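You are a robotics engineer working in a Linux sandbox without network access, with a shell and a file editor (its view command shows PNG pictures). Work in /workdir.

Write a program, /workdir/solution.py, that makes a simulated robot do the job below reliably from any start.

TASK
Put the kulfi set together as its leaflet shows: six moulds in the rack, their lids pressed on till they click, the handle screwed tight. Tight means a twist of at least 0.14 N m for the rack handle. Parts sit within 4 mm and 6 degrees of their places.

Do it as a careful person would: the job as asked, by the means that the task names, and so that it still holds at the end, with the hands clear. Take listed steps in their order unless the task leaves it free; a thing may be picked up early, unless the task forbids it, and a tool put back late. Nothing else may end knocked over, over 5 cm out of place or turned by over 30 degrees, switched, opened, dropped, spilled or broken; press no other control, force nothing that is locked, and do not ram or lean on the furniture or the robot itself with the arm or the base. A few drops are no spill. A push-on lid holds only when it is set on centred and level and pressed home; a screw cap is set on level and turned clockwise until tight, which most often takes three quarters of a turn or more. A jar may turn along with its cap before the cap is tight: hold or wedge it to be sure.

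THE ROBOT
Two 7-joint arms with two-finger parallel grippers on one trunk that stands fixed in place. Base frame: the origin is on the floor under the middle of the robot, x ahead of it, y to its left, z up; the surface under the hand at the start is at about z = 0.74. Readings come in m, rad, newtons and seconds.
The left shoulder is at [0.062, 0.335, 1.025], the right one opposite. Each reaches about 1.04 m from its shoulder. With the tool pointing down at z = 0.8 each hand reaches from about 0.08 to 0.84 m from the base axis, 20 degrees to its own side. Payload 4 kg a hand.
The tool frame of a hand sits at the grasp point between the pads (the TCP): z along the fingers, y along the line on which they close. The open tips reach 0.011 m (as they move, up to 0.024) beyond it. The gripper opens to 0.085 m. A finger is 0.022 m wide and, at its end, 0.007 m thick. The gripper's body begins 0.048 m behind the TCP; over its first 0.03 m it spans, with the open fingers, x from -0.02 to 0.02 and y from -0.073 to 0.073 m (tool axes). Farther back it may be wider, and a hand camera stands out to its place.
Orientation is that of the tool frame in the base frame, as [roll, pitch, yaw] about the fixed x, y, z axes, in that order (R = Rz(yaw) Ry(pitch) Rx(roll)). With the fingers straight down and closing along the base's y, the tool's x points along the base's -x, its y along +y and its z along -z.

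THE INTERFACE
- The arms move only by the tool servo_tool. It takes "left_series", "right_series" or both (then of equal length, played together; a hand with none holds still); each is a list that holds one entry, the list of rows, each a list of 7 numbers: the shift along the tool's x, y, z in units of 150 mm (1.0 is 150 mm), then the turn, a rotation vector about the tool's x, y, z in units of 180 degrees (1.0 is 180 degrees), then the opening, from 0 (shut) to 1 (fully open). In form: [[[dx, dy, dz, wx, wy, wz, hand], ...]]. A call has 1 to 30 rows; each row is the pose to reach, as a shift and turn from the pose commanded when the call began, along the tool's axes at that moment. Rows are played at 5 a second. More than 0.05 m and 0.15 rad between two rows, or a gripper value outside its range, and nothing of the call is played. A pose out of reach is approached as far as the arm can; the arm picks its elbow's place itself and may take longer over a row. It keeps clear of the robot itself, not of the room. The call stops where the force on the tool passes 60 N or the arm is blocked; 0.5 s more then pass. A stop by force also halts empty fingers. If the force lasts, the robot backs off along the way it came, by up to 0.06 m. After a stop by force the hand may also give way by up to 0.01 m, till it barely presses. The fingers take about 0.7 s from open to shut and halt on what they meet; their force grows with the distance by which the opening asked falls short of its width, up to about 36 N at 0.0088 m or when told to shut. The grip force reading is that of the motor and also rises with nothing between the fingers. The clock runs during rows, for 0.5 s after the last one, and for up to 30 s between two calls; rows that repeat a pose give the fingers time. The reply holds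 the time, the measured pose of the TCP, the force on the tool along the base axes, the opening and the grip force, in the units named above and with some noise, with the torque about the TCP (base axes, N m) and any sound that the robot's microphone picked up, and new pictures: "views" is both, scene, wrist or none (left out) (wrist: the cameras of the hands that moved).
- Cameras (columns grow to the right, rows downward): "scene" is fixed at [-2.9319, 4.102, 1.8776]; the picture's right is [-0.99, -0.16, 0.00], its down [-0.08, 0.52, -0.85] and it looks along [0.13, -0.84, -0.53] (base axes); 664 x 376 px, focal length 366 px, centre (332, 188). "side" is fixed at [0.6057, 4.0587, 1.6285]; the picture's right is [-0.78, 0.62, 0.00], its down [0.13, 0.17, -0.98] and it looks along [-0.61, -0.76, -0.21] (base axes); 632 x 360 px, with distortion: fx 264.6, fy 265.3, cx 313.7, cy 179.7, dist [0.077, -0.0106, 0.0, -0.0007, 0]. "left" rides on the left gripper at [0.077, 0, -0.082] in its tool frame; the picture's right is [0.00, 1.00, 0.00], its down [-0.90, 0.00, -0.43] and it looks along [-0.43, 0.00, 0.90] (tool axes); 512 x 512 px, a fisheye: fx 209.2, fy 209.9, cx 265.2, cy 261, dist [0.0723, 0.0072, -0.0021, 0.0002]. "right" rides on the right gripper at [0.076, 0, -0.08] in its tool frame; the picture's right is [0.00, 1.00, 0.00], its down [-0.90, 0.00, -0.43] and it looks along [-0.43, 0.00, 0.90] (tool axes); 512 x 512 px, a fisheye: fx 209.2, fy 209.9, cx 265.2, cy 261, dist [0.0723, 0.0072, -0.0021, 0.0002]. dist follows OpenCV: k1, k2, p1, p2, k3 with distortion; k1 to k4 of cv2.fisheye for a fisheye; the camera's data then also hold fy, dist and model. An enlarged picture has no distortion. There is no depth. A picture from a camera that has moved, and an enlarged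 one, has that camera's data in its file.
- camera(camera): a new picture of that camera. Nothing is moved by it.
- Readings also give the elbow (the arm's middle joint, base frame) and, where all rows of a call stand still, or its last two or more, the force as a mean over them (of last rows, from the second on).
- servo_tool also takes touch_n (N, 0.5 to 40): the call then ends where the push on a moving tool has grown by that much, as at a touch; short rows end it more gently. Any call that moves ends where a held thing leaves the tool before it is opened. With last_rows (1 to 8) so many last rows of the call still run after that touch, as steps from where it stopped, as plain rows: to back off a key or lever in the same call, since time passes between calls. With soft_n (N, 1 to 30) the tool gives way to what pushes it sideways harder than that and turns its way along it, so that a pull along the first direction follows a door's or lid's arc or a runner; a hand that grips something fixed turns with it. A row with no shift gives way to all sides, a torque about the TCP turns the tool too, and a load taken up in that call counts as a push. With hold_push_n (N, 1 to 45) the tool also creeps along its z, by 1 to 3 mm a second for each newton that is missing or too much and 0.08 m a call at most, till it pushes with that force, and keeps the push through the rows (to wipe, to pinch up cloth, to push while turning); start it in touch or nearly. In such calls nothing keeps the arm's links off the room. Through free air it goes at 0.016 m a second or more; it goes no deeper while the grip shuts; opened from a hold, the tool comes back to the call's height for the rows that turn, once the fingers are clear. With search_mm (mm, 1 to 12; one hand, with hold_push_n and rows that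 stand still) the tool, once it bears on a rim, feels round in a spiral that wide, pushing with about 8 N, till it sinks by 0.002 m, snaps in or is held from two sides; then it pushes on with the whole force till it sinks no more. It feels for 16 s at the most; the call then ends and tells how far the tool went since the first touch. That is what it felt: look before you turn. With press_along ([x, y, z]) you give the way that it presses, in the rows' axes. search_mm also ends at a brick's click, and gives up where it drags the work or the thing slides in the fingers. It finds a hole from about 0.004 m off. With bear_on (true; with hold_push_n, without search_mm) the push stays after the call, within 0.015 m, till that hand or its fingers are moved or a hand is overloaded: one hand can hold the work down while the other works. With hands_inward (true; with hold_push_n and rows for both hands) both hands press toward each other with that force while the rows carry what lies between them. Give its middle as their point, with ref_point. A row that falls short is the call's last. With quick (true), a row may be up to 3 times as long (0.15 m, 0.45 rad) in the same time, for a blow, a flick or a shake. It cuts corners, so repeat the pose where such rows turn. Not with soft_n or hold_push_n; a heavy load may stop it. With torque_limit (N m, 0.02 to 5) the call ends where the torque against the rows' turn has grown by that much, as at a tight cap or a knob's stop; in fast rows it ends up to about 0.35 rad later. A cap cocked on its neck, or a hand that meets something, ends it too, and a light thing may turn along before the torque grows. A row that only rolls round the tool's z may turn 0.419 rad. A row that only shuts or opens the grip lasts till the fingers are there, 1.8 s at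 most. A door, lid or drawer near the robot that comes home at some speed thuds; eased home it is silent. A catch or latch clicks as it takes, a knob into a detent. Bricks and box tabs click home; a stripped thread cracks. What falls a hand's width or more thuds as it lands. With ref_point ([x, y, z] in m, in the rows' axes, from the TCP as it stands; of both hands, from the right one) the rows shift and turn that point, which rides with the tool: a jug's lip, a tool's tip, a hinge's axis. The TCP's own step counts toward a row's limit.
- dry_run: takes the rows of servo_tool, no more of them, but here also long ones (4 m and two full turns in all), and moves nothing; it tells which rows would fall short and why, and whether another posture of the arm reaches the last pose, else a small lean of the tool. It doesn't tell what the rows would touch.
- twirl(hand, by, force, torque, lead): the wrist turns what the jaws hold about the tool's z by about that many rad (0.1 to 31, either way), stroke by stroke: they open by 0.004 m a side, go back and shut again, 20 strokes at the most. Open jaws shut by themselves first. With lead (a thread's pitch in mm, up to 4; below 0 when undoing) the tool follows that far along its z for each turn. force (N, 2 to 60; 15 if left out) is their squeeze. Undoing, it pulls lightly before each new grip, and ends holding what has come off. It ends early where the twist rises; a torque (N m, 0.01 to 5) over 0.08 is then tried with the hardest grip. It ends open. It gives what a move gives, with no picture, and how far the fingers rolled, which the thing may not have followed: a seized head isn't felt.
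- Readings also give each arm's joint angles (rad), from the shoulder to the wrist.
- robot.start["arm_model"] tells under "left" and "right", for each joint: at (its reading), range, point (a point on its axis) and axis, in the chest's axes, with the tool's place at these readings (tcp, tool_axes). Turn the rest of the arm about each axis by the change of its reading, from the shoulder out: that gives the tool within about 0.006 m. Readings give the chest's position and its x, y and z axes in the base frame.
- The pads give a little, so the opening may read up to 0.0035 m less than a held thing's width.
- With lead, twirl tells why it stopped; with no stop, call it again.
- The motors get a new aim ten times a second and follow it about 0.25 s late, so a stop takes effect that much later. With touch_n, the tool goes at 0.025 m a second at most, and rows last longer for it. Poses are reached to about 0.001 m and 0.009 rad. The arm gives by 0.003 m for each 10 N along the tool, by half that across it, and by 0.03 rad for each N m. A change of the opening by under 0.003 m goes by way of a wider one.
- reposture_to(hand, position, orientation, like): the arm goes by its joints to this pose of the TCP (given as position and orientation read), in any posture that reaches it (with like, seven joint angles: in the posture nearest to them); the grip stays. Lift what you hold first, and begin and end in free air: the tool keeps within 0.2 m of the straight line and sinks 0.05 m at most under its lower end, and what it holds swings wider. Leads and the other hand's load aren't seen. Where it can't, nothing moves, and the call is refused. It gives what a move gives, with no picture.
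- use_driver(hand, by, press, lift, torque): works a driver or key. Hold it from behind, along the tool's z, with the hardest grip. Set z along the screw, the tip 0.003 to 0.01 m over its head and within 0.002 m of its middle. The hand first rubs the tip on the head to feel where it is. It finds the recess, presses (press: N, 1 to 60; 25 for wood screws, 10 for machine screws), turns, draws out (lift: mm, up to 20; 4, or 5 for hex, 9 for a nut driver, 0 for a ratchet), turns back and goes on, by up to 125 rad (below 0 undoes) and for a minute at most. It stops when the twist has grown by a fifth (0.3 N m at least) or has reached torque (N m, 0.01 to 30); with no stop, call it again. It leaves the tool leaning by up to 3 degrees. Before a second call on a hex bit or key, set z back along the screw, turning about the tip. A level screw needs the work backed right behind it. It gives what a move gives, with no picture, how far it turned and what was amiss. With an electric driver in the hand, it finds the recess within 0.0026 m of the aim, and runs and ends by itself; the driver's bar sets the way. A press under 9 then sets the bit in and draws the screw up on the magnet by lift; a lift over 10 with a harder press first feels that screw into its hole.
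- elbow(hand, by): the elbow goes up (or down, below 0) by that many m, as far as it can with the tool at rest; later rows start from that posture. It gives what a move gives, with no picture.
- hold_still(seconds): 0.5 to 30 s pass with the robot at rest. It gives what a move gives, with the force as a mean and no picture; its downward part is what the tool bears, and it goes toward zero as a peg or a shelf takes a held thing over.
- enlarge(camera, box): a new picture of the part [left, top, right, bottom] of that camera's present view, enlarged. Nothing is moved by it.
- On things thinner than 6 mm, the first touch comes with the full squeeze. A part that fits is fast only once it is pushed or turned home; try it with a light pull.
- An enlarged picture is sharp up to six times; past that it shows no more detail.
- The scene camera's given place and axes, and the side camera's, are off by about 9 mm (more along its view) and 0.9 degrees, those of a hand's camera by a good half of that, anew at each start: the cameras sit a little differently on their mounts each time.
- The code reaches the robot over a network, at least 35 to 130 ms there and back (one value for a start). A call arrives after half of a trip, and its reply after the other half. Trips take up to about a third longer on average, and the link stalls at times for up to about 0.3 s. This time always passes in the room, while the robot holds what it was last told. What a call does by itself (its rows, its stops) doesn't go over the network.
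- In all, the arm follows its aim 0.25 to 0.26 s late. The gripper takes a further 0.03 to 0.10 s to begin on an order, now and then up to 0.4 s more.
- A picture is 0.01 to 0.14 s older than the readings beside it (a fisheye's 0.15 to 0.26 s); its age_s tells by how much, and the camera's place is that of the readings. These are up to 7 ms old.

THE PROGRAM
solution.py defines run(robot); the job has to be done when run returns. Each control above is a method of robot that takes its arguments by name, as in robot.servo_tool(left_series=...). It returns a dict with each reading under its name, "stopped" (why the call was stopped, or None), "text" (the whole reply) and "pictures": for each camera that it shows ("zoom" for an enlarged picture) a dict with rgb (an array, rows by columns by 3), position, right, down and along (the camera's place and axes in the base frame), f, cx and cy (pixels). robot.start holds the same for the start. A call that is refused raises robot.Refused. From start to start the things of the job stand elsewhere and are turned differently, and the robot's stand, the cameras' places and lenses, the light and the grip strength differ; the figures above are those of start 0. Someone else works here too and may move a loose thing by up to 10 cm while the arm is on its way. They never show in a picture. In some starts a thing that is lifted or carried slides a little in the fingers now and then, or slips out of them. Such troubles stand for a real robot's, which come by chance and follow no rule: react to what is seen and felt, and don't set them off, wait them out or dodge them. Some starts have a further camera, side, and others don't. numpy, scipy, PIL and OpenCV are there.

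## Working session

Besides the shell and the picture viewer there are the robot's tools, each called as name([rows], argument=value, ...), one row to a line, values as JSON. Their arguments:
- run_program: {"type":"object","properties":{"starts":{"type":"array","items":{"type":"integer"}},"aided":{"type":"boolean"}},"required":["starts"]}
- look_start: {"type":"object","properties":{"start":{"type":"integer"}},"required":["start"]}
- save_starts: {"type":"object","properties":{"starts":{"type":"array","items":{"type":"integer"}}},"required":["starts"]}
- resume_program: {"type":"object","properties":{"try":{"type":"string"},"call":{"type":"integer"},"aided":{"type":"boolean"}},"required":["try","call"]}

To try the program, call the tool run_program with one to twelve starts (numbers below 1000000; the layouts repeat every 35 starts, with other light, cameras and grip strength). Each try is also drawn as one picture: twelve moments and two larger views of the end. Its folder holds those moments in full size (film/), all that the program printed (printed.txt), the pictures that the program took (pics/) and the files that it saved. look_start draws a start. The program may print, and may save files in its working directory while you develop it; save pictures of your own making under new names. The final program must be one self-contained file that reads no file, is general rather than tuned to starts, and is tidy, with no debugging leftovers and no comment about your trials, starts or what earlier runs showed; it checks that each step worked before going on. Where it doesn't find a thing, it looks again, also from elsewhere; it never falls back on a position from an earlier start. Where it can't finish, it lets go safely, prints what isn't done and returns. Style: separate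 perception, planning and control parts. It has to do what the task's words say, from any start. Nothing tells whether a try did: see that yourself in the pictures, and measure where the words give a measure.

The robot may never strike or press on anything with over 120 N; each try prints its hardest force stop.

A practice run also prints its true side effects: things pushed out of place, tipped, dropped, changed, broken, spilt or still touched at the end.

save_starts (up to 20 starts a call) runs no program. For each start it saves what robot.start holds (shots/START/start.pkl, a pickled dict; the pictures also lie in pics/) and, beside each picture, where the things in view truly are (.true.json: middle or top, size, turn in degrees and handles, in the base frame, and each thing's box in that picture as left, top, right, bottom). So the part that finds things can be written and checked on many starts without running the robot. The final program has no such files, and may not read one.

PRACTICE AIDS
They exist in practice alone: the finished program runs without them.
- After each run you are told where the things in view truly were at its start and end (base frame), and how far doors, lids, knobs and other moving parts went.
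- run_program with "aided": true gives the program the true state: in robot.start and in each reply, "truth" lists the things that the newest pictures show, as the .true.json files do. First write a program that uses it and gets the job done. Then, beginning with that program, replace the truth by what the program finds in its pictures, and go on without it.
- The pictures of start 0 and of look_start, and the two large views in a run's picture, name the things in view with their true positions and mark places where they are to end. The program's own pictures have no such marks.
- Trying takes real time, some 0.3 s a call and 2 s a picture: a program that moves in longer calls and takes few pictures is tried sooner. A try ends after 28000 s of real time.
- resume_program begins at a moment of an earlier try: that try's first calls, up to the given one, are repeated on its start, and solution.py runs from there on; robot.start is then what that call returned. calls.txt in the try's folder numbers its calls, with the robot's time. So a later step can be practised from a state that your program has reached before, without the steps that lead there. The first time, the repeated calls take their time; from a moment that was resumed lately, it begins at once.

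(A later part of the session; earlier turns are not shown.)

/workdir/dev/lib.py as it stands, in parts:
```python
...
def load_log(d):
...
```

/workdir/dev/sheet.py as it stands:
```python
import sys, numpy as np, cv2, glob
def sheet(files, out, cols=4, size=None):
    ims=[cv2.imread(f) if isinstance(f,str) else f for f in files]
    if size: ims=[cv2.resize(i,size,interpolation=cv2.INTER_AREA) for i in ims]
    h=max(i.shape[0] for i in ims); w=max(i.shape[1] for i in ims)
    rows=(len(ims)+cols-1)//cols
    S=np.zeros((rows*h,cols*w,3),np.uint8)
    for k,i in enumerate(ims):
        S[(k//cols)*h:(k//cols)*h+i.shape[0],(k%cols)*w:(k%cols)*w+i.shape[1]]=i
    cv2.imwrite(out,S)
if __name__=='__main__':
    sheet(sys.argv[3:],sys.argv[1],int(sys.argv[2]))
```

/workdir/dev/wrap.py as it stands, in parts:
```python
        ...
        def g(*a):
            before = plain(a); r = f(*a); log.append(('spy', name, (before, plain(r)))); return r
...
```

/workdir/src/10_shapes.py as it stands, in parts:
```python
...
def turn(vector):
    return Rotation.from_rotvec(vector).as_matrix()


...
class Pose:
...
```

View /workdir/start0/pics/000_right.png

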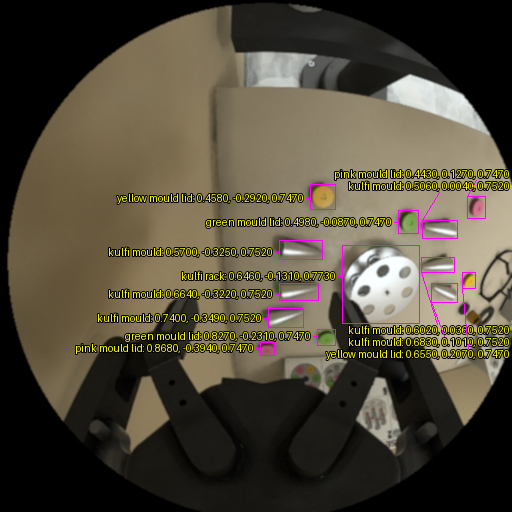

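```bash
cd /workdir && tail -32 runs/013_start7/printed.txt | cut -c1-260; for r in 010 011; do echo == $r; tail -25 runs/${r}_start2/printed.txt | cut -c1-330; done; cat dev/fake.py
```

```text
   part 0.88 [0.6 0.1 0. ]
   load 0.92 [ 1.8 -1.  -0.7] [0.8 0.1 0.1]
   rack 0.65 [-0.   0.3  0. ] 0.1
   seat mould 4 0.96 [-1.2  0.2 -0. ]
   load 0.85 [-0.1 -0.1  0. ] [-0.1  0.1 -0. ]
   press None [ 0.6 -0.5  0.1] [-0.3  0.8  5.9] True
   seat lid 4 0.94 [-0.4 -0.2 -0. ]
right picks yellow lid at [ 0.478 -0.104  0.747] slant 10 tilt 0.0 cost 2.0
      near handle 0.83
      near yellow lid 0.85
      near rack 0.71
   part 0.76 [0.1 0.1 0. ]
   load 0.85 [ 0.5 -1.2  2.5] [ 0.9 -0.5  0.2]
   rack 0.6 [-0.6 -1.  -0. ] 1.0
   seat mould 1 0.8 [-1.3 -0.1 -0. ]
   load 0.88 [-0.1 -0.2  0. ] [-0.4 -0.1 -0.1]
   press None [2.1 1.7 0.1] [-0.7  0.4  7.5] True
   seat lid 1 0.94 [-0.6  0.5 -0.1]
right picks pink lid at [ 0.766 -0.402  0.747] slant 10 tilt 0.0 cost 1.07
      near pink lid 0.72
   part 0.85 [1.4 0.8 0. ]
   load 0.92 [-0.  -1.4  1.2] [ 1.  -0.7  0.2]
   rack 0.61 [0.1 0.4 0. ] 1.0
   seat mould 5 0.9 [ 0.3 -0.9  0.1]
   load 0.86 [ 0.2  0.3 -0.3] [-0.1 -0.1 -0. ]
   press None [-0.3  0.7  0.7] [-1.4 -0.1  6.7] True
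   seat lid 5 0.95 [ 1.6 -0.4 -0. ]
left picks pink lid at [0.757 0.168 0.747] slant 10 tilt 0.0 cost 1.85
      near pink lid 0.65
   part 0.0 [-1.9  1.4  0. ]
Mishap: the pink lid is no longer where it was
real 988 s, cpu 258 s
== 010
   truth {'name': 'rack handle', 'centre': [0.808, 0.065, 0.783], 'size': [0.032, 0.032, 0.086], 'yaw': -11.0, 'tilt': 0, 'foot_top_z': [0.74, 0.826]}
0 35.9 ['fingers rolled: 0.0', 'strokes: 0', 'stopped: the jaws are shut, and hold nothing'] the jaws are shut, and hold nothing [-0.0733  0.0099  0.134 ] [0.0, -0.01, 0.02] [0.8, 0.7, 0.7] 0.0001 [1.009, 0.833, 0.34, 1.178, -0.264, 1.154, -0.323]
   truth {'name': 'rack handle', 'centre': [0.808, 0.065, 0.783], 'size': [0.032, 0.032, 0.086], 'yaw': -11.0, 'tilt': 0, 'foot_top_z': [0.74, 0.826]}
   rack [0.534, -0.128, 0.773] -98.0 0
1 38.4 ['fingers rolled: 0.0', 'strokes: 0', 'stopped: the jaws are shut, and hold nothing'] the jaws are shut, and hold nothing [-0.0733  0.0099  0.134 ] [-0.04, -0.04, 0.01] [0.3, -0.7, -0.9] 0.0001 [1.009, 0.833, 0.34, 1.178, -0.264, 1.154, -0.323]
   truth {'name': 'rack handle', 'centre': [0.808, 0.065, 0.783], 'size': [0.032, 0.032, 0.086], 'yaw': -11.0, 'tilt': 0, 'foot_top_z': [0.74, 0.826]}
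   rack [0.534, -0.128, 0.773] -98.0 0
2 40.9 ['fingers rolled: 0.0', 'strokes: 0', 'stopped: the jaws are shut, and hold nothing'] the jaws are shut, and hold nothing [-0.0733  0.0099  0.134 ] [0.0, 0.02, 0.01] [-0.1, 1.2, 0.2] 0.0001 [1.009, 0.833, 0.34, 1.178, -0.264, 1.154, -0.323]
   truth {'name': 'rack handle', 'centre': [0.808, 0.065, 0.783], 'size': [0.032, 0.032, 0.086], 'yaw': -11.0, 'tilt': 0, 'foot_top_z': [0.74, 0.826]}
   rack [0.534, -0.128, 0.773] -98.0 0
3 43.3 ['fingers rolled: 0.0', 'strokes: 0', 'stopped: the jaws are shut, and hold nothing'] the jaws are shut, and hold nothing [-0.0733  0.0099  0.134 ] [0.02, 0.01, -0.03] [-0.1, 0.2, -0.7] 0.0001 [1.009, 0.833, 0.34, 1.178, -0.264, 1.154, -0.323]
   truth {'name': 'rack handle', 'centre': [0.808, 0.065, 0.783], 'size': [0.032, 0.032, 0.086], 'yaw': -11.0, 'tilt': 0, 'foot_top_z': [0.74, 0.826]}
   rack [0.534, -0.128, 0.773] -98.0 0
4 45.7 ['fingers rolled: 0.0', 'strokes: 0', 'stopped: the jaws are shut, and hold nothing'] the jaws are shut, and hold nothing [-0.0733  0.0099  0.134 ] [0.02, 0.0, -0.02] [-0.2, -0.4, 0.7] 0.0001 [1.009, 0.833, 0.34, 1.178, -0.264, 1.154, -0.323]
   truth {'name': 'rack handle', 'centre': [0.808, 0.065, 0.783], 'size': [0.032, 0.032, 0.086], 'yaw': -11.0, 'tilt': 0, 'foot_top_z': [0.74, 0.826]}
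   rack [0.534, -0.128, 0.773] -98.0 0
5 48.1 ['fingers rolled: 0.0', 'strokes: 0', 'stopped: the jaws are shut, and hold nothing'] the jaws are shut, and hold nothing [-0.0733  0.0099  0.134 ] [0.01, 0.0, -0.01] [1.0, 0.7, -0.2] 0.0001 [1.009, 0.833, 0.34, 1.178, -0.264, 1.154, -0.323]
   truth {'name': 'rack handle', 'centre': [0.808, 0.065, 0.783], 'size': [0.032, 0.032, 0.086], 'yaw': -11.0, 'tilt': 0, 'foot_top_z': [0.74, 0.826]}
   rack [0.534, -0.128, 0.773] -98.0 0
6 50.5 ['fingers rolled: 0.0', 'strokes: 0', 'stopped: the jaws are shut, and hold nothing'] the jaws are shut, and hold nothing [-0.0733  0.0099  0.134 ] [0.02, 0.02, -0.03] [-0.3, -0.4, 0.1] 0.0001 [1.009, 0.833, 0.34, 1.178, -0.264, 1.154, -0.323]
   truth {'name': 'rack handle', 'centre': [0.808, 0.065, 0.783], 'size': [0.032, 0.032, 0.086], 'yaw': -11.0, 'tilt': 0, 'foot_top_z': [0.74, 0.826]}
   rack [0.534, -0.128, 0.773] -98.0 0
7 53.0 ['fingers rolled: 0.0', 'strokes: 0', 'stopped: the jaws are shut, and hold nothing'] the jaws are shut, and hold nothing [-0.0733  0.0099  0.134 ] [0.02, -0.01, -0.02] [-0.1, -0.7, -0.3] 0.0001 [1.009, 0.833, 0.34, 1.178, -0.264, 1.154, -0.323]
   truth {'name': 'rack handle', 'centre': [0.808, 0.065, 0.783], 'size': [0.032, 0.032, 0.086], 'yaw': -11.0, 'tilt': 0, 'foot_top_z': [0.74, 0.826]}
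   rack [0.534, -0.128, 0.773] -98.0 0
== 011
   truth rack handle [0.533, -0.128, 0.845] -11.0 0
   truth rack handle [0.533, -0.128, 0.845] -11.0 0
 left err [ 0.5  0.1 -0.2] [3. 4. 3.] F [0.1, -0.3, 0.5] w 0.0515 0.1 q [ 0.83  0.97  0.2   0.69 -0.16  1.5  -0.1 ]
 left err [ 0.3  0.1 -0.1] [2. 5. 3.] F [0.6, -0.1, -0.1] w 0.0515 0.2 q [ 0.83  0.99  0.19  0.78 -0.16  1.39 -0.1 ]
0 60.9 ['fingers rolled: 6.004', 'strokes: 3'] None [-0.0008  0.0001  0.1452] [0.03, 0.0, -0.02] [0.0, 0.5, 0.3] 0.0479 2.513
   truth rack handle [0.533, -0.128, 0.844] 5.0 0
   rack [0.533, -0.128, 0.773] -98.0 0
1 93.3 ['fingers rolled: 6.004', 'strokes: 3'] None [-0.0013 -0.0002  0.1444] [0.03, 0.0, -0.02] [0.6, 0.1, 0.1] 0.0479 2.232
   truth rack handle [0.533, -0.128, 0.842] 21.0 0
   rack [0.533, -0.128, 0.773] -98.0 0
2 125.3 ['fingers rolled: 6.004', 'strokes: 3'] None [-0.0005 -0.0005  0.1435] [0.02, -0.02, 0.03] [0.1, 0.2, -0.1] 0.0479 1.967
   truth rack handle [0.533, -0.129, 0.841] 38.0 0
   rack [0.533, -0.129, 0.773] -99.0 0
3 157.6 ['fingers rolled: 6.004', 'strokes: 3'] None [-0.0008  0.0008  0.1425] [0.0, -0.03, -0.01] [-0.7, -0.3, 0.4] 0.0479 1.703
   truth rack handle [0.533, -0.128, 0.84] 54.0 0
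   rack [0.533, -0.128, 0.773] -99.0 0
4 190.0 ['fingers rolled: 6.004', 'strokes: 3'] None [-0.0004  0.0008  0.1412] [0.01, -0.04, 0.0] [-0.1, 0.0, -0.1] 0.0479 1.433
   truth rack handle [0.534, -0.127, 0.839] 71.0 0
   rack [0.534, -0.127, 0.773] -101.0 0
5 222.6 ['fingers rolled: 6.004', 'strokes: 3'] None [-0.0002  0.0013  0.1412] [-0.01, -0.03, 0.0] [1.0, -0.7, -0.3] 0.0479 1.161
   truth rack handle [0.534, -0.126, 0.838] 88.0 0
   rack [0.534, -0.126, 0.773] -101.0 0
6 258.6 ['fingers rolled: 6.004', 'strokes: 4'] None [0.001  0.0012 0.1423] [0.02, -0.02, 0.02] [0.5, 0.2, -0.1] 0.0479 0.902
   truth rack handle [0.536, -0.128, 0.837] 108.0 0
   rack [0.536, -0.128, 0.773] 17.0 0
"""kinematic stand-in for planning tests"""
from lib import *
class Fake:
    class Refused(Exception): pass
    def __init__(s,n):
        s.start=pickle.load(open(f'/workdir/shots/{n}/start.pkl','rb')); s.r={k:v for k,v in s.start.items() if k!='pictures'}; s.r['stopped']=None; s.r['text']=''
        s.K={h:Kinematics(s.start['arm_model'][h],np.array(s.start['chest position'])) for h in HANDS}; s.t=0; s.n=0
    def setq(s,h,q):
        P=s.K[h].pose(q); s.r[h+'_joint angles']=q; s.r[h+'_position']=P.p; s.r[h+'_orientation']=Rotation.from_matrix(P.R).as_euler('xyz')
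    def reposture_to(s,hand,position,orientation,like):
        s.t+=1+2.9*np.abs(np.array(like)-s.r[hand+'_joint angles']).max(); s.n+=1; s.setq(hand,np.array(like)); return dict(s.r)
    def hold_still(s,seconds): s.t+=seconds; return dict(s.r)
    def servo_tool(s,views=None,left_series=None,right_series=None,**k):
        for h,ser in (('left',left_series),('right',right_series)):
            if not ser: continue
            q=np.array(s.r[h+'_joint angles']); P=s.K[h].pose(q); assert len(ser[0])<=30
            for row in ser[0]:
                row=np.array(row); q,m=s.K[h].settle(q[None],P@Pose(row[:3]*.15,turn(row[3:6]*np.pi))); q=q[0]
                if m[0]>2e-3 or s.K[h].slack(q)<0.02: print('   !! short',h,m,s.K[h].slack(q))
            s.setq(h,q); s.r[h+'_grip_width']=max(row[6]*0.085,getattr(s,'thing',0) if row[6]==0 else 0); s.t+=.5+.2*len(ser[0]); s.n+=1
        return dict(s.r)
    def camera(s,camera): return dict(s.r,pictures=s.start['pictures'])
    def enlarge(s,camera,box): return dict(s.r,pictures={'zoom':s.start['pictures'][camera]})
```

```bash
cd /workdir && cat > /tmp/q.py <<'E'
import sys; sys.path.insert(0,'/workdir/dev')
from lib import *
L=load_log('013_start7')
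n=0
for i,(nm,a,r) in enumerate(L):
    if isinstance(r,dict) and 'snap' in r.get('text',''):
        h='left' if 'left_series' in a else 'right'
        n+=1
        if n==1: print(r['text']); print([k for k in r])
        print(i,h,[np.array(L[j][2][h+'_position']).tolist() for j in (i-2,i-1,i)], np.array(a[h+'_series'][0])[-1,:3]*150, np.array(L[i-1][1][h+'_series'][0])[-1,:3]*150, r['t']-L[i-1][2]['t'])
E
python /tmp/q.py
```

```text
t: 559.7
left_position: [0.6509, -0.0867, 0.8475]
left_orientation: [-3.134, -0.197, -0.248]
left_wrist_force: [0.0, -0.2, 1.3]
left_wrist_torque: [0.0, 0.07, 0.03]
left_grip_width: 0.0427
left_grip_force: 37.2
left_joint angles: [0.607, 1.056, -0.124, 0.787, 0.213, 1.133, -0.485]
left_elbow: [0.3628, 0.1211, 1.2349]
right_position: [0.3353, -0.3284, 1.0764]
right_orientation: [-3.141, -0.092, 0.002]
right_wrist_force: [0.1, -0.1, -0.8]
right_wrist_torque: [-0.01, -0.02, -0.05]
right_grip_width: 0.0432
right_grip_force: 0.0
right_joint angles: [-0.012, -0.148, -0.012, 1.901, -0.002, 1.299, 0.002]
right_elbow: [-0.0026, -0.3338, 1.4436]
left joints allow a turn about the tool's z of: [3.84, -2.793]
chest position: [0.0001, -0.0, 1.0248]
chest axes: [[1.0, 0.0, 0.0], [0.0, 1.0, 0.0], [0.0, 0.0, 1.0]]
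heard: snap
stopped in row 6 (left hand): the force on the tool changed by as much as was asked; the commanded pose now lies on the row's line, as far along as the tool got
['stopped', 'text', 't', 'left_position', 'left_orientation', 'left_wrist_force', 'left_wrist_torque', 'left_grip_width', 'left_grip_force', 'left_joint angles', 'left_elbow', 'right_position', 'right_orientation', 'right_wrist_force', 'right_wrist_torque', 'right_grip_width', 'right_grip_force', 'right_joint angles', 'right_elbow', "left joints allow a turn about the tool's z of", 'chest position', 'chest axes', 'heard', 'stopped in row 6 (left hand)', 'pictures', 'left_mean force', 'right_mean force']
231 left [[0.6456, -0.0852, 0.8624], [0.652, -0.0859, 0.8538], [0.6509, -0.0867, 0.8475]] [-5.8742  0.6928  9.354 ] [-1.2188 -0.1601 19.0967] 1.8000000000000682
291 right [[0.6495, -0.2017, 0.9271], [0.6521, -0.2025, 0.8651], [0.6501, -0.2016, 0.8486]] [-1.8784 -0.5336 20.7421] [-0.1053  1.0861 62.818 ] 3.099999999999909
313 right [[0.6826, -0.1712, 0.9248], [0.6972, -0.1692, 0.8632], [0.6971, -0.1711, 0.8463]] [-4.6626  1.3341 20.4889] [ 2.0452 -0.1734 64.097 ] 3.0
335 right [[0.5884, -0.1303, 0.9282], [0.597, -0.1194, 0.8655], [0.5992, -0.1168, 0.8496]] [-2.9832 -0.1827 19.7793] [ 2.6122 -1.4393 64.3092] 3.1000000000000227
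357 right [[0.6851, -0.1026, 0.9267], [0.6971, -0.1133, 0.865], [0.6963, -0.1114, 0.8487]] [-5.0405 -0.244  20.4735] [ 2.5374 -0.6886 64.455 ] 3.099999999999909
```

```bash
cd /workdir && cat > /tmp/q.py <<'E'
import sys; sys.path.insert(0,'/workdir/dev')
from lib import *
L=load_log('013_start7')
def P(r,h): return Pose(np.array(r[h+'_position']),Rotation.from_euler('xyz',r[h+'_orientation']).as_matrix())
print(L[231][2]['stopped'],L[231][2]['heard'],L[230][2]['stopped'],L[230][2].get('heard'),L[231][2]['left_mean force'])
for i in list(range(275,360)):
    nm,a,r=L[i]
    h='right'
    if nm=='servo_tool' and h+'_series' in a:
        row=np.array(a[h+'_series'][0])[-1]; g=P(L[i-1][2],h)@Pose(row[:3]*.15,turn(row[3:6]*np.pi)); m=P(r,h)
        print(i,len(a[h+'_series'][0]),a.get('touch_n'),'move',((g.p-P(L[i-1][2],h).p)*1e3).round(1),'err',((m.p-g.p)*1e3).round(1),(Rotation.from_matrix(m.R@g.R.T).as_rotvec()*1e3).round(0),'dt %.1f'%(r['t']-L[i-1][2]['t']))
    elif nm!='reposture_to' and np.abs(P(r,h).p-P(L[i-1][2],h).p).max()>2e-4: print(i,nm,'drift',((P(r,h).p-P(L[i-1][2],h).p)*1e3).round(1))
E
python /tmp/q.py
```

```text
stopped in row 6 (left hand): the force on the tool changed by as much as was asked; the commanded pose now lies on the row's line, as far along as the tool got snap None None [-0.2, 0.03, 0.09]
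277 hold_still drift [ 0.1 -0.3  0.1]Traceback (most recent call last):
  File "/tmp/q.py", line 11, in <module>
    print(i,len(a[h+'_series'][0]),a.get('touch_n'),'move',((g.p-P(L[i-1][2],h).p)*1e3).round(1),'err',((m.p-g.p)*1e3).round(1),(Rotation.from_matrix(m.R@g.R.T).as_rotvec()*1e3).round(0),'dt %.1f'%(r['t']-L[i-1][2]['t']))
                                                                                                                                                                                                             ~~~~~~~~~^^^^^
KeyError: 't'
```

```bash
cd /workdir && sed -i "s/,'dt %.1f'%(r\['t'\]-L\[i-1\]\[2\]\['t'\])//" /tmp/q.py && python /tmp/q.py
```

```text
stopped in row 6 (left hand): the force on the tool changed by as much as was asked; the commanded pose now lies on the row's line, as far along as the tool got snap None None [-0.2, 0.03, 0.09]
277 hold_still drift [ 0.1 -0.3  0.1]
279 5 7 move [ -7.4   1.  -76.6] err [-0.9 -1.1 -1.3] [ 4.  3. -2.]
280 3 7 move [  0.9   1.1 -38.7] err [0.7 1.  1.1] [ 2. -4.  7.]
281 2 None move [0. 0. 0.] err [0.1 0.1 0.2] [0. 0. 0.]
282 3 None move [-0.8 -1.1 38.7] err [-0.3 -0.8 -0.1] [ 1. -4. -2.]
283 5 None move [ 7.7 -0.2 82.1] err [0.6 3.7 0.4] [-5.  1. -2.]
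286 hold_still drift [ 0.3  0.5 -0.2]
290 4 7 move [  1.6  -0.4 -62.8] err [ 1.  -0.4  0.8] [ 1. -4.  2.]
291 12 12 move [ -1.    0.4 -20.8] err [-1.   0.5  4.3] [-2.  0. -8.]
292 2 None move [0. 0. 0.] err [-0.2  0.   0.1] [ 0. -0.  2.]
293 3 None move [ 0.  -0.1 30. ] err [-0.  -1.8 -5.8] [ 0. -1. -2.]
294 4 None move [-0.2  1.8 54.5] err [-0.8 -0.8  1.3] [0. 1. 3.]
296 2 None move [0. 0. 0.] err [ 0.   0.  -0.3] [ 0.  2. -1.]
301 5 7 move [ 14.4  -0.7 -76.5] err [0.4 1.  0.8] [ 2. -1.  2.]
302 3 7 move [ -0.4  -1.  -40.8] err [-1.3 -1.3 -1.4] [-6. -0. -6.]
303 2 None move [0. 0. 0.] err [-0.1  0.   0.2] [0. 0. 0.]
304 3 None move [ 1.4  1.3 41.2] err [-1.4  0.1  0.4] [2. 1. 2.]
305 5 None move [-13.1  -0.2  81.6] err [ 0.7 -2.  -0.3] [2. 1. 2.]
308 hold_still drift [ 0.1 -0.2 -0.2]
312 4 7 move [ 13.9   0.6 -62.6] err [0.7 1.4 1. ] [ 2. -3. -1.]
313 12 12 move [ -0.7  -1.4 -21. ] err [ 0.6 -0.5  4.1] [ 1. -6.  3.]
314 2 None move [0. 0. 0.] err [-0.1  0.   0.1] [0. 0. 0.]
315 3 None move [-0.  0. 30.] err [-1.8 -1.3 -5. ] [-0.  7. -0.]
316 4 None move [-12.6   1.   53.3] err [ 0.   0.5 -0.6] [-7.  1.  3.]
318 2 None move [0. 0. 0.] err [ 0.1 -0.1 -0.2] [0. 0. 0.]
323 5 7 move [ -0.1  14.1 -76.9] err [-0.6  2.  -0.5] [ 0. -4. -2.]
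324 3 7 move [  0.6  -2.  -39.5] err [ 1.4 -0.2  1.7] [ 0. -2.  7.]
325 2 None move [0. 0. 0.] err [0.1 0.  0.4] [ 0. -1. -0.]
326 3 None move [-1.5  0.2 37.9] err [-0.3 -0.7 -0.5] [ 0.  4. -1.]
327 5 None move [  0.3 -13.3  82.5] err [ 0.5 -1.   0.8] [-1.  0. -2.]
334 4 7 move [  8.7  11.8 -62.7] err [-0.1 -0.9 -0. ] [7. 2. 4.]
335 12 12 move [  0.1   0.9 -20. ] err [2.1 1.7 4.1] [ 1.  1. -5.]
336 2 None move [0. 0. 0.] err [-0.1  0.   0.2] [0. 0. 0.]
337 3 None move [ 0.3 -0.3 30. ] err [-2.3  1.5 -5.4] [ 0. -3. -0.]
338 4 None move [ -8.8 -14.3  53.6] err [1.5 0.4 0.5] [-3.  2.  1.]
340 2 None move [0. 0. 0.] err [ 0.   0.2 -0.1] [0. 0. 0.]
342 hold_still drift [ 0.  -0.1  0.4]
345 5 7 move [ 14.7  -3.  -76.9] err [-0.6  0.4 -0.2] [-2. -0. -3.]
346 3 7 move [  0.6  -0.4 -39.8] err [-0.2  1.2  0.5] [-1.  2. -3.]
347 2 None move [0. 0. 0.] err [ 0.1 -0.5  0.5] [ 9. -2. -2.]
348 3 None move [ 0.1 -0.7 39. ] err [-0.4 -0.4 -0.4] [-1.  1.  4.]
349 5 None move [-14.4   3.3  82.4] err [ 2.  -2.4 -1.5] [-1.  1.  4.]
352 hold_still drift [ 0.   0.  -0.4]
356 4 7 move [ 11.5  -9.5 -62.7] err [ 0.5 -1.2  1. ] [ 2.  3. -1.]
357 12 12 move [ -0.5   1.2 -21. ] err [-0.3  0.7  4.7] [ 5. -6.  7.]
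358 2 None move [0. 0. 0.] err [-0.1  0.1  0.1] [-3. -0. -0.]
359 3 None move [-0.4 -0.4 30. ] err [ 1.  -0.5 -6.4] [ 1. -1.  0.]
```

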